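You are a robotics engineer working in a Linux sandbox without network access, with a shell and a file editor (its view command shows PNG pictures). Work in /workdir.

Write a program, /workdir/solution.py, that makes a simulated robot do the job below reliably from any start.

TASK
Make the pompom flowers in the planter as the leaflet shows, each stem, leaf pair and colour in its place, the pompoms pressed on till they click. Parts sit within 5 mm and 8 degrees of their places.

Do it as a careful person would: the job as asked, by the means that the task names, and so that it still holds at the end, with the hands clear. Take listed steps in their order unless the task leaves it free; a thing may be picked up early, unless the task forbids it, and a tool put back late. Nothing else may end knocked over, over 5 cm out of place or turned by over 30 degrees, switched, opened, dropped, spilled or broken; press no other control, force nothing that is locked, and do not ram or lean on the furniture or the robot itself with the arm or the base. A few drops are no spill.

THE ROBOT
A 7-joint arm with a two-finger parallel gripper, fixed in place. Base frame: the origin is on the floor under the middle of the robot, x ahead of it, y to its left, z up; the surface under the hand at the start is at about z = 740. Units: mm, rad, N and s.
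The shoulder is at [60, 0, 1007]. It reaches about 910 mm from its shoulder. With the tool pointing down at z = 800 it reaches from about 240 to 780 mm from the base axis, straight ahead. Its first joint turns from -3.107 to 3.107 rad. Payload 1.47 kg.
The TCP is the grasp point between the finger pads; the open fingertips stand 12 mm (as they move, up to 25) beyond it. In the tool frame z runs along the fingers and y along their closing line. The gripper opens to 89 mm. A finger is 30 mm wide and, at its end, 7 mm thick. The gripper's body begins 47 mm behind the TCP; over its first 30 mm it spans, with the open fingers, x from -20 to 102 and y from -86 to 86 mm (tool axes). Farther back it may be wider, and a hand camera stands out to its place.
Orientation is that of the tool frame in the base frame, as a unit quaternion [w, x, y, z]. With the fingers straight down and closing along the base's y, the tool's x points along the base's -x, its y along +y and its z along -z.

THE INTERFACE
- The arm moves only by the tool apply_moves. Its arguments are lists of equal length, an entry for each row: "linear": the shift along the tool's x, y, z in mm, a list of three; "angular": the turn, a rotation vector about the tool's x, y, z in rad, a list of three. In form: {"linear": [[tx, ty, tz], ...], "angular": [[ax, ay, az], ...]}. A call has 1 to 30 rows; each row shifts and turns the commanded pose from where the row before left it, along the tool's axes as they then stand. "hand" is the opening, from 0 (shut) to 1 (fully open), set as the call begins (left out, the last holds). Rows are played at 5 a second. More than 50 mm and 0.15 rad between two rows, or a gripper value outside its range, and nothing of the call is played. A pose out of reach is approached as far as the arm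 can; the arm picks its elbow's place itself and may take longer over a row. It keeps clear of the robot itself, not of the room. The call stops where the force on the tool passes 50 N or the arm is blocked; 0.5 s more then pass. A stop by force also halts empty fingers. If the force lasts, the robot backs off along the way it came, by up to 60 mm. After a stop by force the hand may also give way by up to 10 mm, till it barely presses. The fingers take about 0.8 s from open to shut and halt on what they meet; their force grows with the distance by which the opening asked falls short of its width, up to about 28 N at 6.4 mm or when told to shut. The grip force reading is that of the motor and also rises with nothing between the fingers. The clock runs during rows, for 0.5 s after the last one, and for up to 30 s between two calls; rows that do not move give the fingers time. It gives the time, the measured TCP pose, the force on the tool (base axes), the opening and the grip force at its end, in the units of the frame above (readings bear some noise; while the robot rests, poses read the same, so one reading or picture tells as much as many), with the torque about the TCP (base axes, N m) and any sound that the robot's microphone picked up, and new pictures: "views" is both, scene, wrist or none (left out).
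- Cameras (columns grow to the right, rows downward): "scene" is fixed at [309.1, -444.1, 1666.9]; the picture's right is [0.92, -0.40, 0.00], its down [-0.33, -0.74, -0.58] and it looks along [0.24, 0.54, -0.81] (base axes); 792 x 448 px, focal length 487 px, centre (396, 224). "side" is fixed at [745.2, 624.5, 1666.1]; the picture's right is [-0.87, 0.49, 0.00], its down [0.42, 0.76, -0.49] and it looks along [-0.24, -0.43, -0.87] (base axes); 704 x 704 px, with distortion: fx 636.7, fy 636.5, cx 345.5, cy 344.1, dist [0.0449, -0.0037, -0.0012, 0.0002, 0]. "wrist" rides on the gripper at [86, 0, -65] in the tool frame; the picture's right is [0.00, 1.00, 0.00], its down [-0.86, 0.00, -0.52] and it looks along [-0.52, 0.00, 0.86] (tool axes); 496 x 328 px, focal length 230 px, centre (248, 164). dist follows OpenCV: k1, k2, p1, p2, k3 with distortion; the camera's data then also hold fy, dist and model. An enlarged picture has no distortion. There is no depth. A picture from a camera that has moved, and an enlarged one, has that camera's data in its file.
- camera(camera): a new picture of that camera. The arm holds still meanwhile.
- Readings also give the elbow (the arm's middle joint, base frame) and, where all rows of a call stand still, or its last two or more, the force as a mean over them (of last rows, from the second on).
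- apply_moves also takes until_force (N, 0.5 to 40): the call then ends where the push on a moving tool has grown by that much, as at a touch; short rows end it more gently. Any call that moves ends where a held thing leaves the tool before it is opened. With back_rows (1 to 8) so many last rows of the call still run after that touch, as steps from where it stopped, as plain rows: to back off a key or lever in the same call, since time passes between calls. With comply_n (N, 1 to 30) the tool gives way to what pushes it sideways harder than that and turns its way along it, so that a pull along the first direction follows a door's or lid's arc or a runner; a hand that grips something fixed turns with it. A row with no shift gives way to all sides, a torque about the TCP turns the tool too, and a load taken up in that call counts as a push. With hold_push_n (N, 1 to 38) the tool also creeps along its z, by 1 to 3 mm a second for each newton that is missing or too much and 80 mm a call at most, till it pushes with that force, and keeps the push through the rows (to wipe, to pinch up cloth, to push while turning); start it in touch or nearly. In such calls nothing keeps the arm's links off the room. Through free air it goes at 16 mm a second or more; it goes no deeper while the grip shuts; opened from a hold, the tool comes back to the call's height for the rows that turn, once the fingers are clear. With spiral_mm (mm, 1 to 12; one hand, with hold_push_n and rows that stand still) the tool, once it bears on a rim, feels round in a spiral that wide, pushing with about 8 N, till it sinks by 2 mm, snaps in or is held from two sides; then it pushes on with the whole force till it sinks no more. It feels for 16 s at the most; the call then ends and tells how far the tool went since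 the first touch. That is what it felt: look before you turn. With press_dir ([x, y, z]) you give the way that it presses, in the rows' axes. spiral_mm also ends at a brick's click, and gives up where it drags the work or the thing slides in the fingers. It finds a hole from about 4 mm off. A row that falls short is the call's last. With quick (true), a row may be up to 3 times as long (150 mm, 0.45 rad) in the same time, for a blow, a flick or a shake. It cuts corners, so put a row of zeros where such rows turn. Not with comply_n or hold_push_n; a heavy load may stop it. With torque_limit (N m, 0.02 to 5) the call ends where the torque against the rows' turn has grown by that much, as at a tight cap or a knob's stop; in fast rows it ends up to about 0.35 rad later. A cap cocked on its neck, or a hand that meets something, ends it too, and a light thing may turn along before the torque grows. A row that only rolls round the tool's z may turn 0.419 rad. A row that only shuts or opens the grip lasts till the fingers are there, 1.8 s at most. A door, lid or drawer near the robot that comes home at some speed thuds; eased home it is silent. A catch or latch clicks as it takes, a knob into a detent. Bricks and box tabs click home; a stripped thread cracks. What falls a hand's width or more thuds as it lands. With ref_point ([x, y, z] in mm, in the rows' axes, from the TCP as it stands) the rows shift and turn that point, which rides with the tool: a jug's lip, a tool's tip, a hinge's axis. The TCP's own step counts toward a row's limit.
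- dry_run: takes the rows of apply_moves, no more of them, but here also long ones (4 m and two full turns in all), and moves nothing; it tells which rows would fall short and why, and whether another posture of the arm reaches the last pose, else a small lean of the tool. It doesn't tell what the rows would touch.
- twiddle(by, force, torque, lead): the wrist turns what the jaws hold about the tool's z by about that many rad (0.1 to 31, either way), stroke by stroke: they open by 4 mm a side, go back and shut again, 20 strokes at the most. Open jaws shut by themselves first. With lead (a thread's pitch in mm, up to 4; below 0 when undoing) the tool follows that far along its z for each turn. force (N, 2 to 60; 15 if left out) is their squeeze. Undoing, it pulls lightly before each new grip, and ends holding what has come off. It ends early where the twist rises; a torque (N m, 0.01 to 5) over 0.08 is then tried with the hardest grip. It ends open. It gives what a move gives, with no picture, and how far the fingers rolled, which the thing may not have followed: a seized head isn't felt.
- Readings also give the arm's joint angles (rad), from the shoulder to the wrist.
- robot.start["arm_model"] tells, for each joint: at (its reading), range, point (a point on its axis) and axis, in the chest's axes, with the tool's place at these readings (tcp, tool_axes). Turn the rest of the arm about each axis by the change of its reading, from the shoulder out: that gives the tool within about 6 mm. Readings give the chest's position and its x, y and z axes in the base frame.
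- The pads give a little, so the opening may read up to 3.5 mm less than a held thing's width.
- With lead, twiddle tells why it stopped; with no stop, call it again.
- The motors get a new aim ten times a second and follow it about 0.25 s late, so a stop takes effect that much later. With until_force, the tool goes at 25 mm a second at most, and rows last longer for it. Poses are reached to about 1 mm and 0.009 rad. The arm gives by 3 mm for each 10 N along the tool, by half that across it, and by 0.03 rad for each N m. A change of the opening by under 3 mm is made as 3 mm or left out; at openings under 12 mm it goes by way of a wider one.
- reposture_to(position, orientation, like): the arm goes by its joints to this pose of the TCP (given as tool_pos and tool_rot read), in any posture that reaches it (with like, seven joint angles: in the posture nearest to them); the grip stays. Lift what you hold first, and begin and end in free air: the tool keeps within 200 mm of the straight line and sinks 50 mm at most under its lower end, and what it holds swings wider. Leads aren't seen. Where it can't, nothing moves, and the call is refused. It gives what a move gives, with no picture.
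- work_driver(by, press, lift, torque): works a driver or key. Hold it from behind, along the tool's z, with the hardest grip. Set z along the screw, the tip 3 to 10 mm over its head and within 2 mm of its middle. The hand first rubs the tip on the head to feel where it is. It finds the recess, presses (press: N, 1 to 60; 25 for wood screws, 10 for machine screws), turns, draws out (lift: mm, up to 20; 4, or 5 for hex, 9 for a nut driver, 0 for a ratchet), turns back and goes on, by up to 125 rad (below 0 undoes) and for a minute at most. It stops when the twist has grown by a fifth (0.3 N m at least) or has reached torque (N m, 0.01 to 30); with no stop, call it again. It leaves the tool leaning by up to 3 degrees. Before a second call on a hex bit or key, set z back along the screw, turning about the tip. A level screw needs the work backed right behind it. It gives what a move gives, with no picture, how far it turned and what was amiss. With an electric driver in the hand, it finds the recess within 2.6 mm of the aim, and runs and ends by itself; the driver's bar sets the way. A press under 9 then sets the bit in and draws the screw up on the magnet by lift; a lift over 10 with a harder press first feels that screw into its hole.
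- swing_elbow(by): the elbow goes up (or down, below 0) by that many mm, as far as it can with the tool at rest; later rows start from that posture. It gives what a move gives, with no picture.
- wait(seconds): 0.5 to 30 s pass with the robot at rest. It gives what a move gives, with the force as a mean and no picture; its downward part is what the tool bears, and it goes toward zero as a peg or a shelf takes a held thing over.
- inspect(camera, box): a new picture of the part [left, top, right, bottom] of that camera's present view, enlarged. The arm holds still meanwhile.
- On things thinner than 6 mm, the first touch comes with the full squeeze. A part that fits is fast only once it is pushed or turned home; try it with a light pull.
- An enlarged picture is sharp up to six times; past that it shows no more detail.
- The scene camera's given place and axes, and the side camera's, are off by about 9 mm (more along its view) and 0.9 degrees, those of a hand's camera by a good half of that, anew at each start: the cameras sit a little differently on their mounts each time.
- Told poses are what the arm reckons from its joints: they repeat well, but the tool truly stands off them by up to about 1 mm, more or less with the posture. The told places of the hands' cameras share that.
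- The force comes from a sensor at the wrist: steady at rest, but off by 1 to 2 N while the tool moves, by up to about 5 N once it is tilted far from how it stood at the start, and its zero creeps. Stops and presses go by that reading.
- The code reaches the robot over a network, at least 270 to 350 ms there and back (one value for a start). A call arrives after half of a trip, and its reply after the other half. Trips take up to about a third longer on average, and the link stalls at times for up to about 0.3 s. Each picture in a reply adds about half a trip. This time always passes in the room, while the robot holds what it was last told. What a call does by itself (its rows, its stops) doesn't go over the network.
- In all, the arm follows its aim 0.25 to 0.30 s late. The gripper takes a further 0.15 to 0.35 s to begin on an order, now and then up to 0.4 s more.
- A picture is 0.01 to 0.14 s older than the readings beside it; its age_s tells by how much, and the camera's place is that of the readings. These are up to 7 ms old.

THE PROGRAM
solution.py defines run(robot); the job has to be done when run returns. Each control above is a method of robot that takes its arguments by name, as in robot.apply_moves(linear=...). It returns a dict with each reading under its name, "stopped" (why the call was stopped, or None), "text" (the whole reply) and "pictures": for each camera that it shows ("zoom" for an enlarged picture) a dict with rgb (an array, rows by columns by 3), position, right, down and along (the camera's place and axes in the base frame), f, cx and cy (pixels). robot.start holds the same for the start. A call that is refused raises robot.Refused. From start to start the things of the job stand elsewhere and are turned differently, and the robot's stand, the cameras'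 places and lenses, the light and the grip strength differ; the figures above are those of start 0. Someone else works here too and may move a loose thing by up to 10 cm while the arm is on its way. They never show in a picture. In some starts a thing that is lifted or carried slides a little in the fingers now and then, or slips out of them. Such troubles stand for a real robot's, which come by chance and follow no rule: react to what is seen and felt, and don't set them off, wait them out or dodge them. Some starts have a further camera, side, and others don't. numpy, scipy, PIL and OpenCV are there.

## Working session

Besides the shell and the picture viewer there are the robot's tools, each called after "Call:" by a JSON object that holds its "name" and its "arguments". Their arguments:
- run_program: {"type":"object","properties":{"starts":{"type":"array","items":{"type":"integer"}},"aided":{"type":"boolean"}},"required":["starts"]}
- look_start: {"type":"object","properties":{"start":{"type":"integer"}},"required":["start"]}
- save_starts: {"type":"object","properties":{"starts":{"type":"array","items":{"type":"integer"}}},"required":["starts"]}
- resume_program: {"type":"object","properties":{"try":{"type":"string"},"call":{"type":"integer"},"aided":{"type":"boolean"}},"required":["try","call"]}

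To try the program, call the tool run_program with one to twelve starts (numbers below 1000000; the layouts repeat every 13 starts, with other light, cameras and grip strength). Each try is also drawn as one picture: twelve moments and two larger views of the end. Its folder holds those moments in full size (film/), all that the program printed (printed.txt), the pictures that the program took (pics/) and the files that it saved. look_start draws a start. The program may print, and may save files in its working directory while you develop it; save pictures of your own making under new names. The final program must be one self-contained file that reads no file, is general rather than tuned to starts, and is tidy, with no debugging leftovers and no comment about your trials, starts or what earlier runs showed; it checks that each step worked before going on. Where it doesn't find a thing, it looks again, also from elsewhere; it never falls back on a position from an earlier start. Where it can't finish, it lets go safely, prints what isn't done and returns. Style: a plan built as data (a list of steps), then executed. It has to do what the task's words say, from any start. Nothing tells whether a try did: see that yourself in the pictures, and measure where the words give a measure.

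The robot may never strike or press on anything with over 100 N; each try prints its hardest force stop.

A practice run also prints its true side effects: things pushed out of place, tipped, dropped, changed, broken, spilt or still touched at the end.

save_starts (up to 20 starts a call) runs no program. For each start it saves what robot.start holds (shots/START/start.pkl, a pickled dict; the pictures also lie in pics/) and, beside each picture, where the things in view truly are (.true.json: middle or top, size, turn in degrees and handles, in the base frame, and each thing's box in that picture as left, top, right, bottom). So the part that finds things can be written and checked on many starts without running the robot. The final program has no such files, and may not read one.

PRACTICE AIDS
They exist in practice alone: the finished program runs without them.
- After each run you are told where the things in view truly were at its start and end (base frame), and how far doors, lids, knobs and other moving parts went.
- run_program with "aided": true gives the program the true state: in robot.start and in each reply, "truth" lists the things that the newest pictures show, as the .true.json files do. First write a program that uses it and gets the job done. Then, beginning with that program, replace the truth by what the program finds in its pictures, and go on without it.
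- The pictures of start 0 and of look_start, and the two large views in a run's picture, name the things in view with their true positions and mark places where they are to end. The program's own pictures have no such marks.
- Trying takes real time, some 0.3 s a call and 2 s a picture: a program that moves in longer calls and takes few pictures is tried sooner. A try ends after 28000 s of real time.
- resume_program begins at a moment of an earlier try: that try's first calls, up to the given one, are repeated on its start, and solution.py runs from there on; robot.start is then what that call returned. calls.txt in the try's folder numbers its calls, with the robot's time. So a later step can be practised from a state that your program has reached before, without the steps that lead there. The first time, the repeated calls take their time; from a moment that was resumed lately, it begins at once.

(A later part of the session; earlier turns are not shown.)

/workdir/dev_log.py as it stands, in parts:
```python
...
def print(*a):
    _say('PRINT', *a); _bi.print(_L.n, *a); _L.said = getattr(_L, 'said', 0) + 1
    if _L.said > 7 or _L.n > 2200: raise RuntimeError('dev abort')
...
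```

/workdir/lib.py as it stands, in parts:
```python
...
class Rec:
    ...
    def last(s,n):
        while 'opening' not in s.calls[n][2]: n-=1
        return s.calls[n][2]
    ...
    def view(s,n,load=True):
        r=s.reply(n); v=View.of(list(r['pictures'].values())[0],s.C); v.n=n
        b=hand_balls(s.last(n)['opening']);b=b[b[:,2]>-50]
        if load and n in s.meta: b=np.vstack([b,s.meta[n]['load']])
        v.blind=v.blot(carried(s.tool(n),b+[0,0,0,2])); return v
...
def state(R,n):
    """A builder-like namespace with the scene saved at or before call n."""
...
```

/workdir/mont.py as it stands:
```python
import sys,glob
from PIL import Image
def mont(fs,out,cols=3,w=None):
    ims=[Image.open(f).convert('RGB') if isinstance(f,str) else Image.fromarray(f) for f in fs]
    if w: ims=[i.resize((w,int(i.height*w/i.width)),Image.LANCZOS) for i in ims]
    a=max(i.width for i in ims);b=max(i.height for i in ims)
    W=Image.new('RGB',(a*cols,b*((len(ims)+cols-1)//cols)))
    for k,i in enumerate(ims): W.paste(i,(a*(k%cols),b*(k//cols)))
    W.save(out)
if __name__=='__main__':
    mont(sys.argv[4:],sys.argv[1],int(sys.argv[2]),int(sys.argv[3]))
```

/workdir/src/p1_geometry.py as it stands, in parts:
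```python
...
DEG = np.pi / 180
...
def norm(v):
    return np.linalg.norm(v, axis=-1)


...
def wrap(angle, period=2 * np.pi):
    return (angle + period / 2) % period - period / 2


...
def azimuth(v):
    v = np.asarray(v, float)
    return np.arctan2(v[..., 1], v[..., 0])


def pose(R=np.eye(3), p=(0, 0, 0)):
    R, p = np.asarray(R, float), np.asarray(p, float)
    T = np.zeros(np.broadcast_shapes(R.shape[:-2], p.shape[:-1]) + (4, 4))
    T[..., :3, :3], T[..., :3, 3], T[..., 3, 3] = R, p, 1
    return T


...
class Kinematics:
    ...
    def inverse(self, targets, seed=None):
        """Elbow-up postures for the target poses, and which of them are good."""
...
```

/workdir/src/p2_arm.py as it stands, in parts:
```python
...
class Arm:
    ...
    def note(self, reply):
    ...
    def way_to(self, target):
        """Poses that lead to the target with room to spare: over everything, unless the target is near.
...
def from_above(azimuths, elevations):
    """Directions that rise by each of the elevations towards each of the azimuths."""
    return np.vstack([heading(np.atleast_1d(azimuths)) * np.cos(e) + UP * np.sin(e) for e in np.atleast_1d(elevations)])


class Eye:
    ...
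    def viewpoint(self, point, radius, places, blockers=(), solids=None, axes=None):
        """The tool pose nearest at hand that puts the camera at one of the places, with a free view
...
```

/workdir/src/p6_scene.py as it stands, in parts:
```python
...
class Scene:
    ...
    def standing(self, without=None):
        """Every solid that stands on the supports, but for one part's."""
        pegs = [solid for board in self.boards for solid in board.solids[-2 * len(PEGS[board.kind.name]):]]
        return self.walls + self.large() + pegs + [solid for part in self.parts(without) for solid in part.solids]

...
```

```bash
cd /workdir && cat src/p7_planning.py src/p8_hand.py
```

```text
# ---------------------------------------------------------------- choosing grips

@dataclass
class Grip:
    hold: np.ndarray    # the part's pose in the tool frame
    width: float
    cost: float
    firm: bool = True   # good enough to mount the part with
    opening: float = 0.0    # with which the fingers come and go


def pinches(contact, closing, width, angles, spots, firm=True):
    """Grips that close along an axis through a point of a part. The fingers come from the part's z
    (or y, if that is the axis), turned about the axis by an angle. spots: where on the pads the
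    point may lie (how far behind their tips and beside their middle), with a cost for each."""
    straight = unit(closing[2] * closing - UP) if abs(closing[2]) < 0.9 else Y
    grips = []
    for angle, (depth, aside, cost) in product(angles, spots):
        z = turn(angle * DEG * closing) @ straight
        R = np.array([np.cross(closing, z), closing, z]).T
        for offset in {aside, -aside}:
            tool = pose(R, contact - R @ [offset, 0, fingertip(width) - depth])
            grips.append(Grip(inv(tool), width, cost, firm))
    return grips


@cache
def grips_of(kind):
    """What lies flat on the table is taken with the pads' corners, so that the hand can lean."""
    all_round, grips = range(-180, 180, 15), []
    if kind in STEMS:
        for closing, down in product(heading(np.arange(0, 360, 20) * DEG), (24, 37, 50)):
            if kind.length - down > kind.shoulder + 19:
                contact, high = (kind.length - down) * UP, (50 - down) / 50
                grips += pinches(contact, closing, 8.0, (-60, -45, -30, -20, -10, 0, 10, 20, 30, 45, 60),
                                 [(17, 0, high), (9, 0, high + 0.8)])
                grips += pinches(contact, closing, 8.0, (-60, -45, -30, 30, 45, 60), [(6, 10, 1.5), (3, 12, 2)])
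                grips += pinches(contact, closing, 8.0, (-90, 90), [(3, 0, 1)], firm=False)
    elif kind is LEAF:
        for side in (1, -1):
            grips += pinches(7 * UP, side * Y, 16.8, all_round,
                             [(depth, aside, (5 - depth) / 4 + 0.5 * (aside == 0))
                              for depth, aside in product((5, 3, 1), (0, 7))])
            grips += pinches(19.6 * UP, side * X, 67.3, all_round,
                             [(12, 0, 1), (7, 0, 1.4), (7, 7, 1.6), (5, 10, 2), (3, 12, 3)], firm=False)
            for slant, width in ((45, 19.8), (90, 14.0), (135, 19.8)):
                grips += pinches(7 * UP, turn(slant * DEG * X) @ Y * side, width, all_round,
                                 [(6, 0, 1), (3, 0, 1.8)], firm=False)
    else:
        for closing in heading(np.arange(0, 360, 15) * DEG):
            grips += pinches(kind.middle, closing, 40.5, all_round, [(d, 0, (17 - d) / 12) for d in (17, 13, 9, 6)])
    return grips


def awkwardness(tools):
    """A cost for leaning the hand; infinite where it leans too far."""
    lean = np.arctan2(tools[..., 2, 0], -tools[..., 2, 2])
    roll = np.abs(tools[..., 2, 1])
    fine = (lean > -47 * DEG) & (lean < 66 * DEG) & (roll < 0.35)
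    return np.where(fine, (lean / np.where(lean > 0, 0.8, 0.6)) ** 2 + (roll / 0.15) ** 2, np.inf)


def restlessness(kind, R):
    """A cost for laying a part on the table with these axes: low if it will stand upright, higher
    if it will lie so that it can be stood up next."""
    tilt = np.arccos(np.clip(R[..., 2, 2], -1, 1))
    if kind in STEMS:
        return 4 * np.abs(tilt - np.pi / 2)
    if kind is LEAF:
        on_its_side = (np.abs(R[..., 2, 0]) < 0.25) & (tilt < 105 * DEG)
        return np.where(tilt < 32 * DEG, (tilt / 0.25) ** 2, np.where(on_its_side, 9, 4 + 6 * np.maximum(tilt, 1.5)))
    return np.where(tilt < 20 * DEG, (tilt / 0.25) ** 2, 7 + 3 * np.maximum(tilt, 1.4))


class Planner:
    """Finds grips that let the hand both take a part and bring it to where it is wanted."""

    def __init__(self, arm, scene):
        self.arm, self.scene = arm, scene

    def crowding(self, tools, width, opening, rise, without=None):
        """A cost for coming straight down by rise to each of the tool poses and working the fingers
        there; infinite where the arm doesn't reach or something is in the way."""
        arm, costs = self.arm, np.full(len(tools), np.inf)
        standing = self.scene.standing(without)
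        balls = np.vstack([finger_balls(width), finger_balls((width + opening) / 2), hand_balls(opening)])
        ground = clearance(tools, balls, self.scene.supports(), 2)
        index = np.flatnonzero(ground > 0.2)
        gaps = 3 + 2.5 * ground[index]
        for height in np.linspace(0, rise, 4):
            if len(index):
                gaps = np.minimum(gaps, clearance(shifted(tools[index], height * UP), balls, standing, 8))
                index, gaps = index[gaps > 1.5], gaps[gaps > 1.5]
        if len(index):
            postures, good = arm.kinematics.inverse(tools[index])
            good &= arm.kinematics.inverse(shifted(tools[index], rise * UP), postures)[1]
            good &= arm.forearm_gaps(postures, standing + [TABLE_TOP]) > 10
            costs[index[good]] = (3 * (1 - gaps / 8) ** 2 + 0.05 * postures[:, 6] ** 2)[good]
        return costs

    def picks(self, part, rise):
        """The grips with which the hand can take the part where it lies, with what that costs."""
        grips, found = grips_of(part.kind), []
        for width in {grip.width for grip in grips}:
            group = [grip for grip in grips if grip.width == width]
            holds = inv(np.array([grip.hold for grip in group]))
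            costs = awkwardness(part.pose @ holds) + [grip.cost for grip in group]
            index = np.flatnonzero(np.isfinite(costs))
            if len(index):
                index = index[clearance(holds[index], body_balls(width), part.kind.solids, 3) > 1]
            if not len(index):
                continue
            spares = np.array([17.0, 9.0])
            options = [self.crowding(part.pose @ holds[index], width, width + spare, rise, part) for spare in spares]
            options[1] += 1
            for i, spare, cost in zip(index, spares[np.argmin(options, axis=0)], np.min(options, axis=0)):
                if np.isfinite(cost):
                    found.append(replace(group[i], cost=costs[i] + cost, opening=width + spare))
        return found

    def best_place(self, grip, tools, costs, rise):
        """Of the tool poses for letting go, the cheapest that the hand can take, and its cost."""
        costs = costs + awkwardness(tools)
        order, best = np.argsort(costs)[:np.isfinite(costs).sum()], (np.inf, None)
        for batch in np.array_split(order, len(order) // 60 + 1):
            if not len(batch) or costs[batch[0]] + 0.3 >= best[0]:
                break
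            totals = costs[batch] + self.crowding(tools[batch], grip.width, grip.width + 14, rise)
            best = min(best, (totals.min(), tools[batch[totals.argmin()]]), key=lambda b: b[0])
        return best

    def choose(self, picks, places, rise):
        """The pick that, with the best of the places it allows, costs least. None if there is none."""
        bounds = []
        for grip in picks:
            tools, costs = places(grip)
            bounds.append(grip.cost + (costs + awkwardness(tools)).min())
        best = (np.inf, None)
        for tries, i in enumerate(np.argsort(bounds)):
            if bounds[i] + 0.5 >= best[0] or tries > (25 if best[1] else 120):
                break
            cost = picks[i].cost + self.best_place(picks[i], *places(picks[i]), rise)[0]
            best = min(best, (cost, picks[i]), key=lambda b: b[0])
        return best[1]

    def table_places(self, kind, near):
        """A function that gives, for a grip, tool poses that lay the part on free table, and their costs."""
        spots = np.array(self.scene.free_spots(near)).reshape(-1, 3)
        if not len(spots):
            raise Trouble("no free place on the table")
        leant = hand_down(0, np.outer(np.arange(-45, 61, 7.5) * -DEG, Y))
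        spins = pose(turn(np.outer(np.arange(0, 360, 30) * DEG, UP)), spots[:, None]).reshape(-1, 4, 4)
        spot_costs = np.repeat(0.25 * np.arange(len(spots)), 12)

        def places(grip):
            axes = leant @ grip.hold[:3, :3]
            origins = -axes @ kind.middle * [1, 1, 0] - (axes[:, 2] @ kind.points.T).min(1)[:, None] * UP
            tools = pose(axes, origins) @ inv(grip.hold)
            balls = hand_balls(grip.width)
            lift = np.maximum(0, 1.5 - (apply(tools, balls[:, :3])[..., 2] - balls[:, 3]).min(1))
            costs = restlessness(kind, axes) + np.where(lift < 12, lift / 2, np.inf)
            tools = (spins[:, None] @ shifted(tools, lift[:, None] * UP)).reshape(-1, 4, 4)
            # What is left lying should point across the arm, as the hand leans farthest that way.
            along = np.sum((tools @ grip.hold)[:, :2, 2] * unit(tools[:, :2, 3]), 1)
            return tools, (spot_costs[:, None] + costs).ravel() + 4 * along ** 2

        return places


# ---------------------------------------------------------------- taking parts and laying them down

RISE = 50.0     # the hand comes to a part, and leaves it, straight up and down by this much


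class Hand:
    """Takes parts, watches how they sit in the fingers, and lays them down."""

    def __init__(self, finder, planner):
        self.finder, self.planner = finder, planner
        self.arm, self.eye, self.scene = finder.arm, finder.eye, finder.scene
        self.kind = self.grip = None
        self.felt = None    # the hold as it follows from touches, without the last picture's say

    @property
    def load(self):
        return Thing(self.kind, self.arm.pose @ self.grip.hold)

    @property
    def empty(self):
        return self.kind is None or not -7 < self.arm.opening - self.grip.width < 4

    def note_hold(self, T):
        """Notes that the load is now at the pose T."""
        self.grip = replace(self.grip, hold=inv(self.arm.pose) @ T)
        self.arm.load = carried(self.grip.hold, self.kind.balls)

    def sighted(self, part, view):
        """The part as a picture shows it just before it is gripped."""
        fit = self.finder.refit(part, [view], 4, (2, 2, 0.3, 0.005, 0.005, 0.03))
        if fit.length < 40:
            return part
        seen = Thing(part.kind, fit.pose)
        if fit.share < 0.45 or norm(seen.centre - part.centre) > 5:
            raise Trouble(f"the {part.kind.name} isn't where it was")
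        return seen

    def from_overhead(self, part, axes):
        """A pompom is placed best by a steep picture, taken with the hand turned as for the grip."""
        direction = from_above(azimuth(axes[:, 0]), 76 * DEG)
        for distance in (160, 220, 280) if part.kind in POMPOMS else ():
            if view := self.eye.look(part.centre, 25, part.centre + distance * direction, axes=axes[None]):
                return self.sighted(part, view)
        return None

    def close_on(self, part, grip):
        """Brings the open fingers round a part and shuts them on it."""
        arm, axes = self.arm, (part.pose @ inv(grip.hold))[:3, :3]
        arm.jaws(grip.opening)
        overhead = self.from_overhead(part, axes)
        part = overhead or part
        arm.travel(shifted(part.pose @ inv(grip.hold), RISE * UP))
        seen = self.sighted(part, self.eye.close_up(part.points, 12))
        part = overhead if overhead and norm(seen.centre - overhead.centre) < 2.5 else seen
        goal = (part.pose @ inv(grip.hold))[:3, 3]
        arm.ease(np.zeros(3), goal - 2 * UP)
        if norm(arm.pose[:3, 3] - goal) > 3:
            raise Trouble(f"something is in the way of the {part.kind.name}")
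        if not -7 < arm.jaws(0) - grip.width < 4:
            raise Trouble(f"the fingers missed the {part.kind.name}")
        return part

    def take(self, part, grip):
        part = self.close_on(part, grip)
        self.kind, self.grip = part.kind, grip
        self.note_hold(part.pose)
        self.felt = self.grip.hold
        self.scene.loose = [other for other in self.scene.loose if norm(other.centre - part.centre) > 8]
        if stopped := self.arm.shift(RISE * UP, 5, until_force=25)["stopped"]:
            raise Trouble(f"the {part.kind.name} doesn't come up: {stopped}")

    def gauge(self, view):
        """Corrects the hold by a picture of the load, which may have slid between the pads."""
        arm = self.arm
        view = replace(view, blind=view.blot(carried(arm.pose, balls_in_view(arm.opening) + [0, 0, 0, 1])))
        across = unit(np.cross(arm.pose[:3, 1], UP))
        frame = pose(np.array([across, np.cross(UP, across), UP]).T, apply(arm.pose, [0, 0, 10]))

        def fit_from(T, trust):
            return self.finder.refit(Thing(self.kind, T), [view], 3, trust, frame=frame)

        felt = arm.pose @ self.felt
        fit = fit_from(felt, (0.3 if self.kind in POMPOMS else 0.7, 1.5, 1, 0.01, 0.03, 0.02))
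        if fit.quality < 0.6:
            slides = [x * across + z * UP for x, z in product(np.arange(-20, 21, 5), repeat=2) if np.hypot(x, z) < 23]
            fits = [fit_from(shifted(felt, slide), (4, 1.5, 4, 0.02, 0.15, 0.05)) for slide in slides]
            slid = max(fits, key=lambda fit: fit.quality - norm((fit.pose - felt)[:3, 3]) / 200)
            if slid.quality > fit.quality + 0.2:
                fit, self.felt = slid, inv(arm.pose) @ slid.pose
        if self.empty or fit.share < 0.5:
            raise Trouble(f"the {self.kind.name} isn't seen in the fingers")
        self.note_hold(fit.pose)

    def let_go(self, rise):
        """Opens the fingers and draws straight up."""
        arm = self.arm
        arm.jaws(arm.opening + 14)
        self.kind, arm.load = None, NO_LOAD
        if stopped := arm.shift(rise * UP, 5, until_force=6)["stopped"]:
            raise Trouble("the hand doesn't come free: " + stopped)

    def lay_down(self):
        """Lays the load on free table, upright if the grip allows."""
        arm, kind = self.arm, self.kind
        places = self.planner.table_places(kind, self.load.centre)
        _, tool = self.planner.best_place(self.grip, *places(self.grip), RISE)
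        if tool is None:
            raise Trouble(f"no place is found for the {kind.name}")
        arm.travel(shifted(tool, 15 * UP))
        if self.empty:
            raise Trouble(f"the {kind.name} slipped out of the fingers")
        arm.shift(-20 * UP, 1.5, until_force=3)
        self.scene.loose.append(replace(self.load, doubt=np.inf))
        self.let_go(RISE)

    def rearrange(self, part, picks):
        """Lays a part down so that it is handier. A ball can be taken any way round, if need be."""
        places = self.planner.table_places(part.kind, part.centre)
        grip = self.planner.choose(picks, places, RISE)
        if grip is None and part.kind in POMPOMS and part.tilt > 0.01:
            ball = Thing(part.kind, pose(p=part.centre - part.kind.middle))
            self.rearrange(ball, self.planner.picks(ball, RISE))
        elif grip is None:
            raise Trouble(f"the {part.kind.name} can't be taken where it lies")
        else:
            self.take(part, grip)
            self.lay_down()

    def free(self):
        """Draws the hand up out of the way, lays down what it holds, and opens it."""
        arm = self.arm
        if self.empty:
            self.kind, arm.load = None, NO_LOAD
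            arm.jaws(arm.opening + 14)
        arm.shift(np.clip(SKY - arm.lowest(arm.pose), 0, 110) * UP, 5, until_force=10)
        if self.kind:
            self.lay_down()
        arm.shift(np.clip(SKY - arm.lowest(arm.pose), 0, 250) * UP, until_force=10)
        arm.jaws(FULL_OPEN)
```

```bash
cd /workdir && cat src/p9_build.py; cat lib.py; cat ed.py; cat lg.sh; ls
```

```text
# ---------------------------------------------------------------- building the flowers

# Where a part that doesn't go in at once is tried next, along the tool's x and y.
FEELING = [(0, 0), (0, 0), (1.6, 0), (-1.6, 0), (0, 1.6), (0, -1.6), (3.2, 0), (-3.2, 0)]


class Builder:
    """Carries out the steps of the plan."""

    def __init__(self, robot):
        self.scene = Scene()
        self.arm = Arm(robot, self.scene.solids)
        self.eye = Eye(self.arm)
        self.finder = Finder(self.eye, self.scene)
        self.planner = Planner(self.arm, self.scene)
        self.hand = Hand(self.finder, self.planner)
        self.clicked = set()
        self.turns, self.troubles = Counter(), Counter()

    def yaw_error(self, step):
        return wrap(azimuth(self.scene.planted[step][:3, 0]) - step.yaw * DEG, np.pi)

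    def done(self, step):
        if step not in self.scene.planted:
            return False
        if step.kind is LEAF:
            return abs(self.yaw_error(step)) < min(3.5 + 0.25 * self.turns[step], 6.5) * DEG
        return step.kind in STEMS or step in self.clicked

    def advance(self, step):
        """Does the next thing that the step lacks."""
        if step not in self.scene.planted:
            self.clicked.discard(step)
            self.fetch(step)
            self.mount(step)
        elif step.kind is LEAF:
            self.turn_flower(step)
        else:
            self.press(step)

    def work_through(self, steps):
        """Works till the steps are done and a look at the whole row bears it out. False if it gives up."""
        checked = False
        while True:
            step = next((step for step in steps if not self.done(step)), None)
            if step is None and checked:
                return True
            if self.troubles[step] > 7:
                return False
            try:
                if self.scene.stale:
                    self.hand.free()
                    self.finder.survey()
                elif step:
                    self.advance(step)
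                else:
                    self.finder.check_row()
                checked = step is None
            except (Trouble, self.arm.robot.Refused) as trouble:
                print(f"{step or 'checking the row'}: {trouble}")
                self.troubles[step] += 1
                self.scene.stale, checked = True, False

    def hover_height(self, kind, grip):
        """How high a part so held must stay for the camera to see the place below it; None if none will do."""
        heights = np.array([40, 55, 75, 100.0])
        balls = np.vstack([balls_in_view(grip.width), carried(grip.hold, kind.balls)])
        seen = self.eye.sees(apply(grip.hold, -np.outer(heights, UP)), 1.0, balls)
        return heights[seen.argmax()] if seen.any() else None

    def camouflage(self, step):
        """For each 10 degrees of the camera's bearing, a cost for green behind the end of the step's stem."""
        scene = self.scene
        if step.kind not in POMPOMS:
            return np.zeros(36)
        stem = Thing(step.stem.kind, scene.planter @ step.stem.place)
        ways = from_above(np.arange(0, 360, 10) * DEG, np.array([48, 57, 66]) * DEG)
        behind = apply(stem.pose, stem.kind.length * UP) - np.multiply.outer(np.arange(20, 140, 4), ways)
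        gaps = [part.distance(behind).min(0) for part in scene.parts(but=stem) if part.kind not in POMPOMS]
        return np.clip(1 - np.min(gaps + [np.full(len(ways), 12)], 0) / 12, 0, 1).reshape(3, 36).sum(0)

    def places(self, step):
        """A function that gives, for a grip, tool poses that put the part in its place, and their costs.
        A leaf pair may be let go a little early; it slides down the rest of the way."""
        if step.kind is LEAF:
            yaws, lifts = np.array(list(product((0, np.pi), (0.5, 6, 13, 20)))).T
        else:
            yaws, lifts = np.arange(0, 360, 10) * DEG, np.zeros(36)
        poses = self.scene.planter @ step.place @ pose(turn(np.outer(yaws, UP)), np.outer(lifts, UP))
        camouflage = self.camouflage(step)

        def places(grip):
            tools = poses @ inv(grip.hold)
            return tools, lifts / 8 + camouflage[np.round(azimuth(tools[:, :3, 0]) / (10 * DEG)).astype(int)]

        return places

    def fetch(self, step):
        """Takes a part for the step, in a grip that it can be mounted with."""
        kind = step.kind
        for _ in range(5):
            part = self.finder.locate(kind)
            picks = self.planner.picks(part, RISE)
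            fit = [replace(grip, cost=grip.cost + height / 60) for grip in picks
                   if grip.firm and (kind not in POMPOMS or part.tilt < 0.01)
                   and (height := self.hover_height(kind, grip))]
            if grip := self.planner.choose(fit, self.places(step), step.stroke + 40):
                return self.hand.take(part, grip)
            self.hand.rearrange(part, picks)
        raise Trouble(f"the {kind.name} can't be stood up")

    def aim(self, step, view):
        """Where the view shows the hole or the stem's end, and the way up from there; None if it doesn't."""
        scene, palette = self.scene, self.finder.palette
        if step.kind in STEMS:
            rim = hole_rim(scene.planter, step.hole)
            pixel = find_hole(view, palette, rim, 5)
            return None if pixel is None else (view.at_height(pixel, rim[2]) + 0.8 * UP, UP)
        stem = step.stem.kind
        foot = scene.planter @ step.stem.place
        fit = self.finder.refit(Thing(stem, foot), [view], 5, (1.5, 1.5, 0.3, 0.03, 0.03, 1e-5), frame=pose(p=foot[:3, 3]))
        return (apply(fit.pose, stem.length * UP), fit.pose[:3, 2]) if fit.share > 0.5 else None

    def line_up(self, step):
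        """Holds the part upright over its place. Gives the entry, the way up from it, and how far
        above its place the part is to be let go."""
        arm, hand, scene = self.arm, self.hand, self.scene
        for attempt in range(5):
            tools, costs = self.places(step)(hand.grip)
            place = apply(scene.planter, step.place[:3, 3])
            over_it = norm((hand.load.pose[:3, 3] - place)[:2]) < 20
            costs = costs + over_it * 3 * norm(rotvec(tools[:, :3, :3] @ arm.pose[:3, :3].T))
            _, tool = self.planner.best_place(hand.grip, tools, costs, step.stroke + 40)
            if tool is None:
                raise Trouble(f"the {step.kind.name} can't be brought to its place in this grip")
            lift = (tool @ hand.grip.hold)[2, 3] - place[2]
            if not over_it:
                arm.travel(shifted(tool, (SKY - arm.lowest(tool)) * UP))
                if attempt == 0 and not self.finder.planter_in_place(self.eye.picture()):
                    self.finder.find_planter_again()
                    continue
            arm.travel(shifted(tool, (step.stroke - lift + (self.hover_height(step.kind, hand.grip) or 55)) * UP))
            view = self.eye.close_up(np.vstack([hand.load.points, place + step.stroke * UP,
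                                                hole_rim(scene.planter, step.hole)]), 8)
            hand.gauge(view)
            target = self.aim(step, view)
            if target is None:
                self.finder.find_planter_again()
            elif step.kind in POMPOMS or hand.load.tilt < 1.5 * DEG:
                return *target, lift
        raise Trouble(f"the {step.kind.name} can't be lined up with its place")

    def lower(self, entry, axis, stroke):
        """Lowers the load onto the entry and on, first gently, then firmly.
        Gives how deep it went, and whether it came to bear there."""
        arm, hand = self.arm, self.hand
        arm.ease(hand.grip.hold[:3, 3], entry)
        end = stroke + (0 if hand.kind is LEAF else 4)
        for force in (4, 9):
            depth = (entry - hand.load.pose[:3, 3]) @ axis
            stopped = arm.shift((depth - end) * axis, 2, until_force=force)["stopped"]
            depth = (entry - hand.load.pose[:3, 3]) @ axis
            if hand.empty:
                raise Trouble(f"the {hand.kind.name} slipped out of the fingers")
            if not stopped or depth > stroke - 5:
                break
        return depth, bool(stopped)

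    def mount(self, step):
        """Puts the held part in its place, lets go and looks whether it is there."""
        arm, hand, scene, snaps = self.arm, self.hand, self.scene, self.arm.snaps
        for x, y in FEELING:
            entry, axis, lift = self.line_up(step)
            entry = entry + arm.pose[:3, :2] @ [x, y] * [1, 1, 0]
            depth, bears = self.lower(entry, axis, step.stroke - lift)
            if depth > step.stroke - lift - 6.5 and (bears or step.kind not in POMPOMS):
                break
            if depth < 4 or step.kind in STEMS:     # a touch beside the entry tells how low the part hangs
                hand.felt = inv(arm.pose) @ shifted(hand.load.pose, (depth - 0.5) * UP)
            arm.shift(max(15, depth + 15) * axis, 3, until_force=8)
        else:
            if step.kind in POMPOMS:    # laid down askew, it will show where its socket truly is
                hand.note_hold(hand.load.pose @ pose(turn(hand.grip.hold[1, :3] * 55 * DEG)))
            raise Trouble(f"the {step.kind.name} doesn't go on")
        scene.planted[step] = step.place
        if step.kind in POMPOMS and arm.snaps > snaps:
            self.clicked.add(step)
        hand.let_go(depth + 45)
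        self.confirm(step)

    def confirm(self, step):
        view = self.eye.close_up(self.scene.planted_part(step).points, 15)
        if not (self.finder.inspect(step, [view]) or self.finder.inspect_closely(step)):
            raise Trouble(f"the {step.kind.name} isn't seen in its place")

    def press(self, step):
        """Presses a pompom down with the shut fingers, each time harder, till it clicks."""
        arm, snaps = self.arm, self.arm.snaps
        top = self.scene.planted_part(step).centre + (POMPOM_RADIUS + CLICK_STROKE) * UP
        tools = pose(hand_down(np.arange(0, 360, 10) * DEG), top + (fingertip(0) + 8) * UP)
        costs = norm(rotvec(tools[:, :3, :3] @ arm.pose[:3, :3].T))
        _, tool = self.planner.best_place(Grip(np.eye(4), 0, 0), tools, costs, 20)
        if tool is None:
            raise Trouble(f"the {step.kind.name} can't be reached from above")
        arm.jaws(0)
        arm.travel(shifted(tool, 8 * UP))
        arm.ease(fingertip(0) * UP, top + 2 * UP)
        for force in (12, 24, 38):
            if arm.snaps == snaps:
                arm.shift(-(apply(arm.pose, fingertip(0) * UP)[2] - top[2] + 8 + 0.3 * force) * UP, 1, until_force=force)
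        arm.shift(60 * UP, 5)
        if arm.snaps == snaps:
            raise Trouble(f"the {step.kind.name} doesn't click")
        self.clicked.add(step)
        self.confirm(step)

    def turn_flower(self, step):
        """A leaf pair that has swung aside is turned back with its stem, by the top of the flower."""
        arm, scene = self.arm, self.scene
        self.turns[step] += 1
        if self.turns[step] > 20:
            raise Trouble("the leaves don't stay as they are turned")
        top = scene.flower(step.hole)[-1]
        part = scene.planted_part(step.stem if top is step else top)
        grip = min(self.planner.picks(part, RISE), key=lambda grip: grip.cost, default=None)
        if grip is None:
            raise Trouble("the flower can't be gripped")
        about = pose(p=self.hand.close_on(part, grip).centre)
        arm.line(about @ pose(turn(-self.yaw_error(step) * UP)) @ inv(about) @ arm.pose, until_force=8)
        self.hand.let_go(RISE + 20)
        if not self.finder.inspect_closely(step):
            raise Trouble("the leaves aren't seen")


def run(robot):
    builder = Builder(robot)
    arm = builder.arm
    arm.square_up(pose(hand_down(np.pi / 2 * np.sign(-arm.joints[6])), [480, arm.pose[1, 3] / 2, SKY + 110]))
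    for count in accumulate(map(len, PANELS)):
        if not builder.work_through(PLAN[:count]):
            break
    try:
        builder.hand.free()
    except (Trouble, robot.Refused) as trouble:
        print(f"The hand isn't free: {trouble}")
    undone = [str(step) for step in PLAN if not builder.done(step)]
    print("Not done: " + ", ".join(undone) if undone else "All five flowers are built.")
import pickle,glob,sys,time
from mont import mont
for _f in sorted(glob.glob('/workdir/src/p*.py')): exec(compile(open(_f).read(),_f,'exec'))
np.set_printoptions(precision=2,suppress=True,linewidth=170)
def load(run):
    D=pickle.load(open(run+'/data.pkl','rb'))
    D['views']=[(tag,View(**{k:x for k,x in v.items() if k in('rgb','told','f','centre','pose')}),t,p,q) for tag,v,t,p,q in D['views']]
    import os
    if os.path.exists(run+'/C.pkl'):
        D['C']=pickle.load(open(run+'/C.pkl','rb'))
        for v in D['views']: v[1].pose=v[1].told@D['C']
    return D
RUNS=sorted(glob.glob('runs/009_start*'))+['runs/008_start9']
def draw(v,T,pieces,k=2,col=(255,0,0),im=None):
    if im is None: im=cv2.resize(v.rgb,None,fx=k,fy=k,interpolation=cv2.INTER_CUBIC)
    p,n=outline(v,T,pieces,0.8)
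    for u in (v.project(apply(T,p))+.5)*k-.5: cv2.circle(im,tuple(int(round(a)) for a in u),1,col,-1)
    return im
def blinded(v,p,opening=89):
    b=hand_balls(opening);b=b[b[:,2]>-50]+[0,0,0,2.5];v.blind=v.blot(carried(p,b));return v

from PIL import Image
import os
class Rec:
    def __init__(s,run):
        s.run=run if '/' in run else 'runs/'+run; s.calls=[]; s.meta={}; s.states={}
        f=open(s.run+'/rec.pkl','rb')
        while True:
            try: name,kw,r=pickle.load(f)
            except EOFError: break
            if name=='view': s.meta[kw['n']]=kw
            elif name=='state': s.states[kw['n']]=kw['data']
            else: s.calls.append((name,kw,r))
        s.C=np.eye(4)
        if s.meta: m=s.meta[max(s.meta)]; s.C=inv(m['told'])@m['pose']
    def rgb(s,n,cam=None):
        if not hasattr(s,'files'):
            fs=sorted(glob.glob(s.run+'/pics/*.png'),key=lambda f:int(os.path.basename(f).split('_')[0]))
            fs=[f for f in fs if int(os.path.basename(f).split('_')[0])>0]; ns=s.pics()
            if len(fs)!=len(ns): print('pics',len(fs),'calls with pictures',len(ns))
            s.files=dict(zip(ns,fs))
        return np.array(Image.open(s.files[n]).convert('RGB'))
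    def reply(s,n):
        r=dict(s.calls[n][2]); r['pictures']={k:{**p,'rgb':s.rgb(n,k) if n else None} for k,p in r['pictures'].items()}; return r
    def last(s,n):
        while 'opening' not in s.calls[n][2]: n-=1
        return s.calls[n][2]
    def tool(s,n):
        r=s.last(n);w,x,y,z=r['tool_rot'];return pose(Rotation.from_quat([x,y,z,w]).as_matrix(),r['tool_pos'])
    def view(s,n,load=True):
        r=s.reply(n); v=View.of(list(r['pictures'].values())[0],s.C); v.n=n
        b=hand_balls(s.last(n)['opening']);b=b[b[:,2]>-50]
        if load and n in s.meta: b=np.vstack([b,s.meta[n]['load']])
        v.blind=v.blot(carried(s.tool(n),b+[0,0,0,2])); return v
    def pics(s,a=0,b=10**6): return [n for n,c in enumerate(s.calls) if a<=n<=b and n and c[2]['pictures']]
    def truth(s,n):
        t=s.calls[n][2].get('truth'); return t['things'] if isinstance(t,dict) else t
    def palette(s): return Palette([s.view(n) for n in s.pics()[1:5]])
    def recalibrate(s):
        P=s.pics();pal=s.palette();W=[n for n in P[1:] if s.calls[n][0]=='camera' and n<16]
        pl=find_planter([s.view(n) for n in W],pal);s.C=np.eye(4)
        s.C,s.planter=calibrate([s.view(n) for n in P if W[-1]<n<=W[-1]+12 and s.calls[n][0]=='inspect'][:5],pal,pl)
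class Replay:
    """Feeds a record back to the program."""
    class Refused(Exception): pass
    class End(BaseException): pass
    def __init__(s,rec,upto=10**6): s.rec=rec;s.n=0;s.upto=upto;s.start=rec.reply(0)
    def __getattr__(s,name):
        def call(**kw):
            s.n+=1
            if s.n>min(s.upto,len(s.rec.calls)-1) or s.rec.calls[s.n][0]!=name: raise Replay.End(s.n,name)
            return s.rec.reply(s.n)
        return call
def show(rec,ns,out='v/a.png',cols=3,w=None): mont([rec.rgb(n) for n in ns],out,cols,w)
import io,base64,zlib,types
def state(R,n):
    """A builder-like namespace with the scene saved at or before call n."""
    OBJ=[*STEMS,LEAF,*POMPOMS,PLANTER,LEAFLET,*BOARDS,*PLAN];CLS=dict(Thing=Thing,Solid=Solid,Palette=Palette)
    class Up(pickle.Unpickler):
        def persistent_load(s,i): return CLS[i] if isinstance(i,str) else OBJ[i]
    n=max(k for k in R.states if k<=n)
    d,C,pal,_,clicked=Up(io.BytesIO(zlib.decompress(base64.b85decode(R.states[n])))).load()
    class Robot:
        start=R.reply(0)
        def camera(s,**k): return R.reply(1)
    b=Builder(Robot());b.scene.__dict__.update(d);b.eye.correction=C;b.finder.palette=pal;b.clicked=clicked;b.arm.note(R.last(n));return b
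def sub(f,a,b,n=1):
    f='/workdir/src/'+f if f[0]=='p' else '/workdir/'+f
    s=open(f).read(); assert s.count(a)>=1,(f,a); open(f,'w').write(s.replace(a,b) if n==0 else s.replace(a,b,n))
def cut(f,a,b,new):
    f='/workdir/src/'+f if f[0]=='p' else '/workdir/'+f
    s=open(f).read(); i=s.index(a); j=s.index(b,i+1) if b else len(s); open(f,'w').write(s[:i]+new+s[j:])
#!/bin/bash
# lg.sh run from to [pattern to drop]
awk -v a=$2 -v b=$3 '$1>=a && $1<=b' runs/$1/log.txt | grep -v "${4:-refit[23]\|examine\|orient\|planter_in_place.*True\|inspect.*True\| do .*None}" | sed -E 's/choose \[.*\] f [0-9.]+ /choose /; s/(rearrange <[^>]*>) \[.*\] (->|RAISED)/\1 \2/; s/stopped in row [0-9]+: the force on the tool changed by as much as was asked; the commanded pose now lies on the r[a-z ]*/touch/; s/, cpu 0\.[0-9]\)/)/; s/ +/ /g' | cut -c1-${W:-190}
dev_collect.py
dev_common.py
dev_exp1.py
dev_exp2.py
dev_exp3.py
dev_leaflet.py
dev_log.py
e1.py
e2.py
e3.py
e4.py
e5.py
e6.py
ed.py
explore_head.py
lg.sh
lib.py
mk.sh
mont.py
pics
pomp.pkl
res.py
rp.py
runs
shots
solution.py
src
start0
t1.py
t10.py
t11.py
t12.py
t13.py
t14.py
t15.py
t16.py
t17.py
t18.py
t2.py
t20.py
t21.py
t22.py
t23.py
t24.py
t25.py
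t26.py
t27.py
t28.py
t29.py
t3.py
t30.py
t31.py
t32.py
t33.py
t34.py
t35.py
t36.py
t37.py
t38.py
t39.py
t4.py
t40.py
t41.py
t42.py
t43.py
t44.py
t45.py
t5.py
t6.py
t7.py
t8.py
t9.py
v
```

```bash
cd /workdir && cat t21.py; python t21.py 023_start110 2>&1 | tail -3; cat runs/023_start105/printed.txt | head -20; ./lg.sh 023_start105 470 520 xxxx; grep -n "Traceback" -A12 runs/023_start105/log.txt | head -40
```

```text
exec(open('lib.py').read())
import re
ims=[]
for run in sys.argv[1:]:
    m=re.search(r'LEAFLET V(\d+)',open(f'runs/{run}/log.txt').read())
    if m: ims.append(Rec(run).rgb(int(m[1])))
    else: print('none',run)
mont(ims,'v/a.png',4,400)
511 yellow pompom at hole 1: row 1 steps farther than a row can; nothing moved
811 All five flowers are built.
turns 3 calls 811 pics 213 sim 1944 real 1231 cpu 95
 472 1069 refit1 share 1.00 len 88 moved [ 0. -0.1 0.1] turned [ 0. -0. 0.] <blue pompom [572. -74. 915.5] tilt 0.2 err[-0. -1. 0.5] tilt 0>
 472 1069 refit1 share 0.87 len 82 moved [ 0.4 -0.2 -0. ] turned [-0.1 0. 0. ] <short stem [572.4 -73.7 810.7] tilt 0.1 err[-0.6 -0.7 0.7] tilt 0>
 472 1069 aim blue pompom@0 V472 -> [[572.4 -73.7 855.3] [0. 0. 1.]] (from 472)
 476 1077 ! [572.5 -73.6 870.3] F [0.2, 0.0, 1.1] op 41.3 touch
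 476 1077 lower [572.4 -73.7 855.3] [0. 0. 1.] 13.70 -> [11.24 True] (from 472)
 480 1083 refit1 share 1.00 len 145 moved [ 0.1 -0.8 1.6] turned [ 0. 0. -0.] <blue pompom [572.2 -74.3 863.2] tilt 0.0 err[-0.8 -1.3 -0.8] tilt 0>
 480 1083 inspect blue pompom@0 [V480] -> True (from 480)
 480 1083 == advance blue pompom@0 
 487 1095 ! [573.9 -74.6 906.6] F [-0.3, -0.4, 11.6] op 0.0 heard: snap
 489 1098 refit1 share 1.00 len 142 moved [-0. -0.3 0.6] turned [ 0. -0. -0.] <blue pompom [572.1 -73.8 862.2] tilt 0.0 err[-0.9 -0.8 0.2] tilt 0>
 489 1098 inspect blue pompom@0 [V489] -> True (from 489)
 489 1098 press blue pompom@0 -> None (from 480)
 495 1112 planter_in_place V495 -> True (from 495)
 495 1112 inspect blue pompom@0 [V491 V493 V495] -> True (from 495)
 495 1112 refit3 share 0.96 len 382 moved [-0. 0.1 -1.9] turned [-0.2 0.1 -0.1] <leaf pair [514.3 -96. 846.1] tilt 0.2 yaw 166 err[-0.7 -1. -0.9] tilt 1 dyaw 0.3>
 495 1112 inspect leaf pair@1 [V491 V493 V495] -> True (from 495)
 495 1112 refit3 share 0.96 len 346 moved [ 0.2 0.1 -2.2] turned [0.6 0.1 2. ] <leaf pair [630. -50.8 845.8] tilt 0.6 yaw 168 err[-1. -0.8 -1.2] tilt 0 dyaw 0.4>
 495 1112 inspect leaf pair@-1 [V491 V493 V495] -> True (from 495)
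 495 1112 refit3 share 0.98 len 314 moved [ 0.1 0.1 -2. ] turned [0.4 0.5 0.8] <leaf pair [ 456.7 -118.6 833. ] tilt 0.6 yaw -123 err[-1.3 -0.6 -1. ] tilt 0 dyaw 0.2>
 495 1112 inspect leaf pair@2 [V491 V493 V495] -> True (from 495)
 495 1112 refit3 share 0.97 len 332 moved [ 0.2 0.2 -2.1] turned [-0.6 0.1 -0.4] <leaf pair [687.8 -28.1 832.9] tilt 0.6 yaw -124 err[-0.2 -0.1 -1.1] tilt 1 dyaw 0.0>
 495 1112 inspect leaf pair@-2 [V491 V493 V495] -> True (from 495)
 495 1112 check_row -> None (from 489, cpu 1.1)
 495 1112 == advance yellow pompom@-2 
 501 1125 examine [ 570.6 -393.7 764. ] 62.62 -> [[<yellow pompom [ 569.9 -395.2 766.3] tilt 0.0 err[-1.1 -0.2 0.3] tilt 0>] [V497 V499 V501]] (from 495)
 511 1166 orient <yellow pompom [ 569.9 -395.2 766.3] tilt 0.0 err[-1.1 -0.2 0.3] tilt 0> [V497 V499 V501] RAISED Refused('row 1 steps farther than a row can; nothing moved')
 511 1166 locate yellow pompom RAISED Refused('row 1 steps farther than a row can; nothing moved')
 511 1166 PRINT yellow pompom at hole 1: row 1 steps farther than a row can; nothing moved
 517 1175 free -> None (from 511)
```

View /workdir/v/a.png

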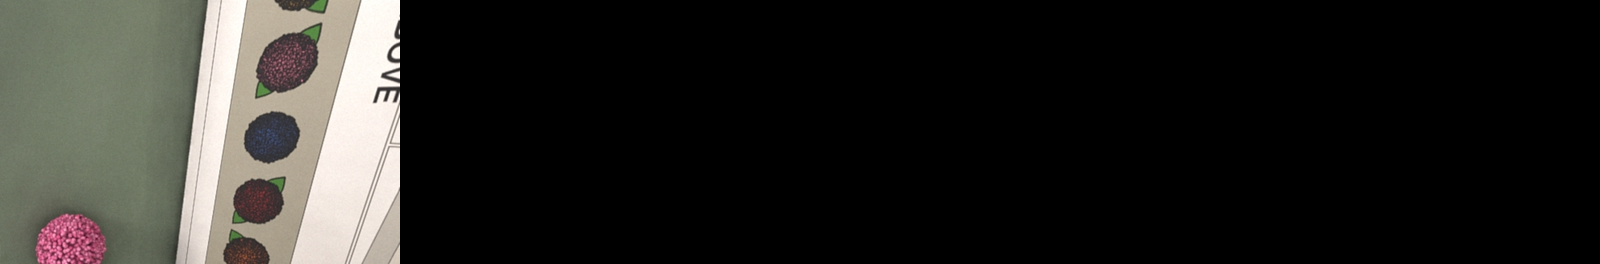

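```bash
cd /workdir && cat > t46.py <<'EOF'
exec(open('lib.py').read())
for run,a,b in (('023_start105',501,513),('023_start111',570,581),('023_start106',500,512)):
    R=Rec(run); print(run)
    for n in range(a,b):
        name,kw,r=R.calls[n]
        print(n,name,len(kw.get('linear',[])),{k:v for k,v in kw.items() if k not in('linear','angular')},r.get('tool_pos'),r.get('joint angles'),r.get('stopped'), [l for l in r['text'].splitlines() if 'short' in l or 'reach' in l])
EOF
python t46.py 2>&1 | cut -c1-260
```

```text
023_start105
501 inspect 0 {'camera': 'wrist', 'box': [124, 88, 264, 180]} None None None []
502 apply_moves 8 {} [579.2, -305.7, 971.8] [-0.049, 0.138, -0.483, 2.138, -0.058, 0.286, 2.684] None []
503 apply_moves 8 {'until_force': 12} [535.2, -280.4, 812.8] [-0.222, 0.372, -0.262, 2.402, 0.148, -0.209, 2.552] None []
504 inspect 0 {'camera': 'wrist', 'box': [68, 114, 181, 189]} None None None []
505 apply_moves 19 {} [506.0, -463.6, 978.5] [1.763, -0.911, -2.262, 0.953, -0.206, 1.534, 2.073] None []
506 apply_moves 8 {'until_force': 12} [524.6, -484.1, 802.8] [1.81, -1.183, -2.323, 0.974, -0.319, 1.286, 2.002] None []
507 inspect 0 {'camera': 'wrist', 'box': [262, 188, 368, 258]} None None None []
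508 swing_elbow 0 {'by': 27.35076891393578} [524.4, -484.3, 803.0] [2.047, -1.049, -2.85, 0.979, 0.187, 1.269, 1.791] None []
509 apply_moves 21 {} [258.1, -456.3, 1466.0] [0.653, 0.12, -2.354, 1.171, 1.136, 1.494, 0.606] None []
510 apply_moves 21 {} [269.7, -194.5, 1583.2] [0.764, 0.644, -3.063, 1.258, 1.567, 1.873, 0.161] None ['out of reach, approached as far as the arm can: row 11 (row 11: joint 3 at its end (1 is at the shoulder); short by 9.0 mm and 0.017 rad)']
511 apply_moves 21 {} [645.7, -106.8, 1309.6] [0.084, 0.773, -2.068, 0.361, 1.763, 2.035, 0.225] None ['out of reach, approached as far as the arm can: row 18 (row 18: joint 3 at its end (1 is at the shoulder); short by 19.0 mm and 0.035 rad)']
512 apply_moves 1 {'hand': 0.15730337078651685} [645.6, -106.5, 1309.3] [0.084, 0.773, -2.072, 0.358, 1.761, 2.037, 0.223] None []
023_start111
570 apply_moves 8 {'until_force': 12} [422.8, -222.4, 815.0] [-0.211, 0.278, -0.176, 2.169, -0.384, 0.993, -0.127] None []
571 inspect 0 {'camera': 'wrist', 'box': [363, 163, 446, 218]} None None None []
572 apply_moves 25 {} [139.4, -384.9, 980.7] [-0.787, -0.099, -0.771, 2.093, 0.318, 1.389, 0.442] None []
573 apply_moves 8 {'until_force': 12} [139.7, -386.1, 819.2] [-0.826, 0.239, -0.742, 2.278, 0.611, 1.056, 0.115] None []
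574 inspect 0 {'camera': 'wrist', 'box': [44, 160, 127, 215]} None None None []
575 apply_moves 24 {} [444.0, -398.3, 984.0] [-0.658, 0.726, -0.325, 0.955, 0.232, 1.89, 0.826] None []
576 apply_moves 9 {'until_force': 12} [464.3, -421.6, 805.6] [-0.661, 0.955, -0.297, 1.075, 0.272, 1.546, 0.796] None []
577 inspect 0 {'camera': 'wrist', 'box': [353, 106, 475, 187]} None None None []
578 apply_moves 27 {} [340.0, -136.4, 1233.9] [-0.284, -0.318, -0.026, 1.566, -0.169, 1.995, -0.653] None []
579 apply_moves 27 {} [206.8, -94.1, 1043.8] [0.705, -1.637, -0.044, 2.822, -0.696, 1.939, -2.353] None ["out of reach, approached as far as the arm can: row 25 (row 25: the arm would meet the robot's body; short by 28.0 mm and 0.0 rad)"]
580 apply_moves 1 {'hand': 0.7640449438202247} [206.7, -94.1, 1044.0] [0.705, -1.637, -0.042, 2.82, -0.695, 1.939, -2.353] None []
023_start106
500 inspect 0 {'camera': 'wrist', 'box': [314, 107, 449, 197]} None None None []
501 apply_moves 9 {} [490.5, -268.1, 985.8] [-0.613, 0.11, 0.058, 1.855, -0.009, 1.173, -0.555] None []
502 inspect 0 {'camera': 'wrist', 'box': [194, 26, 354, 131]} None None None []
503 apply_moves 15 {} [429.0, -339.2, 985.1] [-0.644, 0.094, -0.105, 1.876, 0.014, 1.171, 0.644] None []
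504 inspect 0 {'camera': 'wrist', 'box': [105, 77, 250, 172]} None None None []
505 apply_moves 8 {} [381.0, -393.4, 978.3] [-0.93, 0.278, -0.157, 1.676, 0.435, 1.438, 0.895] None []
506 apply_moves 8 {'until_force': 12} [379.5, -392.9, 825.7] [-0.916, 0.461, -0.148, 1.859, 0.517, 1.115, 0.738] None []
507 inspect 0 {'camera': 'wrist', 'box': [148, 201, 231, 255]} None None None []
508 apply_moves 24 {} [660.6, -158.6, 978.7] [-0.157, 0.754, 0.11, 0.951, -0.469, 1.665, 0.295] None []
509 apply_moves 8 {'until_force': 12} [659.7, -156.8, 799.4] [-0.171, 0.866, 0.086, 1.264, -0.49, 1.267, 0.447] None []
510 inspect 0 {'camera': 'wrist', 'box': [353, 181, 436, 235]} None None None []
511 apply_moves 1 {'hand': 0.15730337078651685} [659.7, -156.9, 799.5] [-0.171, 0.866, 0.086, 1.264, -0.49, 1.267, 0.447] None []
```

```bash
cd /workdir && ./lg.sh 023_start111 560 581 xxxx | tail -4; ./lg.sh 023_start106 495 512 xxxx | tail -4; cat > t47.py <<'EOF'
exec(open('lib.py').read())
for run,n,looks in (('023_start111',576,(571,574,577)),('023_start106',509,(507,510))):
    R=Rec(run); b=state(R,n); b.arm.note(R.last(n)); arm=b.arm
    import re
    L=[l for l in open(R.run+'/log.txt') if 'orient' in l and 'RAISED' in l][0]
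    centre=np.array(re.search(r'pompom \[([^\]]*)\]',L)[1].split(),float); print(run,centre)
    pom=min([p for p in b.scene.loose],key=lambda p:norm(p.centre-centre)); pom.pose=pose(p=centre-pom.kind.middle)
    ways=np.arange(0,360,15)*DEG; unseen=np.full(24,np.pi)
    for k in looks: unseen=np.minimum(unseen,np.abs(wrap(ways-azimuth(R.view(k).place-centre))))
    print(unseen/DEG)
    for apart,el in product((80*DEG,50*DEG),(17*DEG,25*DEG)):
        if unseen.max()<=apart: continue
        d=from_above(ways[unseen>apart],el); places=np.vstack([centre+s*d for s in (190,280)])
        T=b.eye.viewpoint(centre,27,places,blockers=b.scene.standing(without=pom))
        if T is None: print('none');continue
        print(T[:3,3],T[:3,2],arm.kinematics.inverse(T)[0], arm.kinematics.inverse(arm.pose,arm.joints))
        try: p=arm.way_to(T); print(len(p),p[::4,:3,3].round().tolist())
        except Trouble as e: print(e)
EOF
python t47.py 2>&1 | cut -c1-400
```

```text
 568 1349 examine [ 339.8 -400.4 761.3] 62.62 -> [[<blue pompom [ 337.3 -402. 760.1] tilt 0.0 err[-0.7 0. 0.1] tilt 0>] [V564 V566 V568]] (from 562)
 579 1403 orient <blue pompom [ 337.3 -402. 760.1] tilt 0.0 err[-0.7 0. 0.1] tilt 0> [V564 V566 V568] RAISED Refused('row 1 steps farther than a row can; nothing moved')
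 579 1403 locate blue pompom RAISED Refused('row 1 steps farther than a row can; nothing moved')
 579 1403 PRINT blue pompom at hole 3: row 1 steps farther than a row can; nothing moved
 504 1188 examine [ 520.6 -294.8 764. ] 62.62 -> [[<orange pompom [ 521.1 -294.6 766.3] tilt 0.0 err[ 0.1 -0.6 0.3] tilt 0>] [V500 V502 V504]] (from 498)
 510 1214 orient <orange pompom [ 521.1 -294.6 766.3] tilt 0.0 err[ 0.1 -0.6 0.3] tilt 0> [V500 V502 V504] RAISED Trouble('no clear way')
 510 1214 locate orange pompom RAISED Trouble('no clear way')
 510 1214 PRINT orange pompom at hole 5: no clear way
023_start111 [ 337.3 -402.   760.1]
[45.04 30.04 15.04  0.04 14.96 29.96 44.96 59.96 74.96 60.14 45.14 30.14 15.14  0.14 14.86 29.86 44.86 59.86 44.88 29.88 14.88  0.12 15.12 30.12]
[ 363.33 -194.05  830.16] [ 0.32 -0.46 -0.83] [[-0.73 -0.22  0.07  2.82 -1.75  0.16 -1.74]] (array([[-0.82,  0.93, -0.01,  1.08,  0.06,  1.52,  0.9 ]]), array([ True]))
63 [[460.0, -417.0, 834.0], [444.0, -400.0, 946.0], [427.0, -383.0, 1058.0], [427.0, -335.0, 1129.0], [419.0, -274.0, 1177.0], [396.0, -214.0, 1212.0], [361.0, -161.0, 1231.0], [319.0, -117.0, 1236.0], [274.0, -87.0, 1226.0], [233.0, -69.0, 1204.0], [201.0, -64.0, 1171.0], [182.0, -67.0, 1131.0], [178.0, -75.0, 1086.0], [240.0, -115.0, 1001.0], [302.0, -155.0, 915.0], [363.0, -194.0, 830.0]]
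[ 292.1  -248.97  824.62] [-0.36 -0.25 -0.9 ] [[-0.6  -0.04 -0.    2.56 -0.56  0.88 -2.28]] (array([[-0.82,  0.93, -0.01,  1.08,  0.06,  1.52,  0.9 ]]), array([ True]))
48 [[461.0, -419.0, 831.0], [449.0, -406.0, 934.0], [439.0, -392.0, 991.0], [428.0, -376.0, 1001.0], [413.0, -357.0, 1009.0], [396.0, -339.0, 1014.0], [376.0, -319.0, 1015.0], [355.0, -300.0, 1013.0], [333.0, -281.0, 1006.0], [310.0, -262.0, 996.0], [292.0, -249.0, 958.0], [292.0, -249.0, 851.0]]
023_start106 [ 521.1 -294.6  766.3]
[30.21 15.21  0.21 14.79 29.79 44.79 59.79 74.79 89.79 89.72 74.72 59.72 44.72 29.72 14.72  0.28 15.28 30.28 45.28 60.28 75.28 75.21 60.21 45.21]
[479.84 -95.61 810.02] [ 0.25 -0.16 -0.96] [[-0.24  0.05 -0.    2.61 -0.45  0.22 -2.61]] (array([[-0.12,  0.86,  0.  ,  1.27, -0.43,  1.25,  0.42]]), array([ True]))
no clear way
[ 400.7  -174.79  851.74] [-0.23 -0.37 -0.9 ] [[-0.26 -0.   -0.    2.42 -0.54  0.94 -1.64]] (array([[-0.12,  0.86,  0.  ,  1.27, -0.43,  1.25,  0.42]]), array([ True]))
31 [[660.0, -157.0, 829.0], [660.0, -157.0, 949.0], [628.0, -167.0, 994.0], [577.0, -176.0, 1006.0], [517.0, -181.0, 1007.0], [452.0, -179.0, 995.0], [401.0, -175.0, 953.0], [401.0, -175.0, 852.0]]
[ 429.66 -120.12  788.64] [ 0.25 -0.16 -0.96] [[-0.39  0.02 -0.    2.75 -0.6   0.09 -0.85]] (array([[-0.12,  0.86,  0.  ,  1.27, -0.43,  1.25,  0.42]]), array([ True]))
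29 [[660.0, -157.0, 829.0], [660.0, -157.0, 946.0], [629.0, -157.0, 1001.0], [566.0, -149.0, 1016.0], [490.0, -133.0, 1004.0], [430.0, -120.0, 949.0], [430.0, -120.0, 842.0], [430.0, -120.0, 789.0]]
[ 504.31 -380.67  816.44] [-0.33  0.21 -0.92] [[-0.69  0.93 -0.    1.06 -0.05  1.55  0.37]] (array([[-0.12,  0.86,  0.  ,  1.27, -0.43,  1.25,  0.42]]), array([ True]))
23 [[660.0, -157.0, 829.0], [660.0, -157.0, 949.0], [607.0, -240.0, 974.0], [525.0, -327.0, 975.0], [489.0, -368.0, 924.0], [504.0, -381.0, 816.0]]
```

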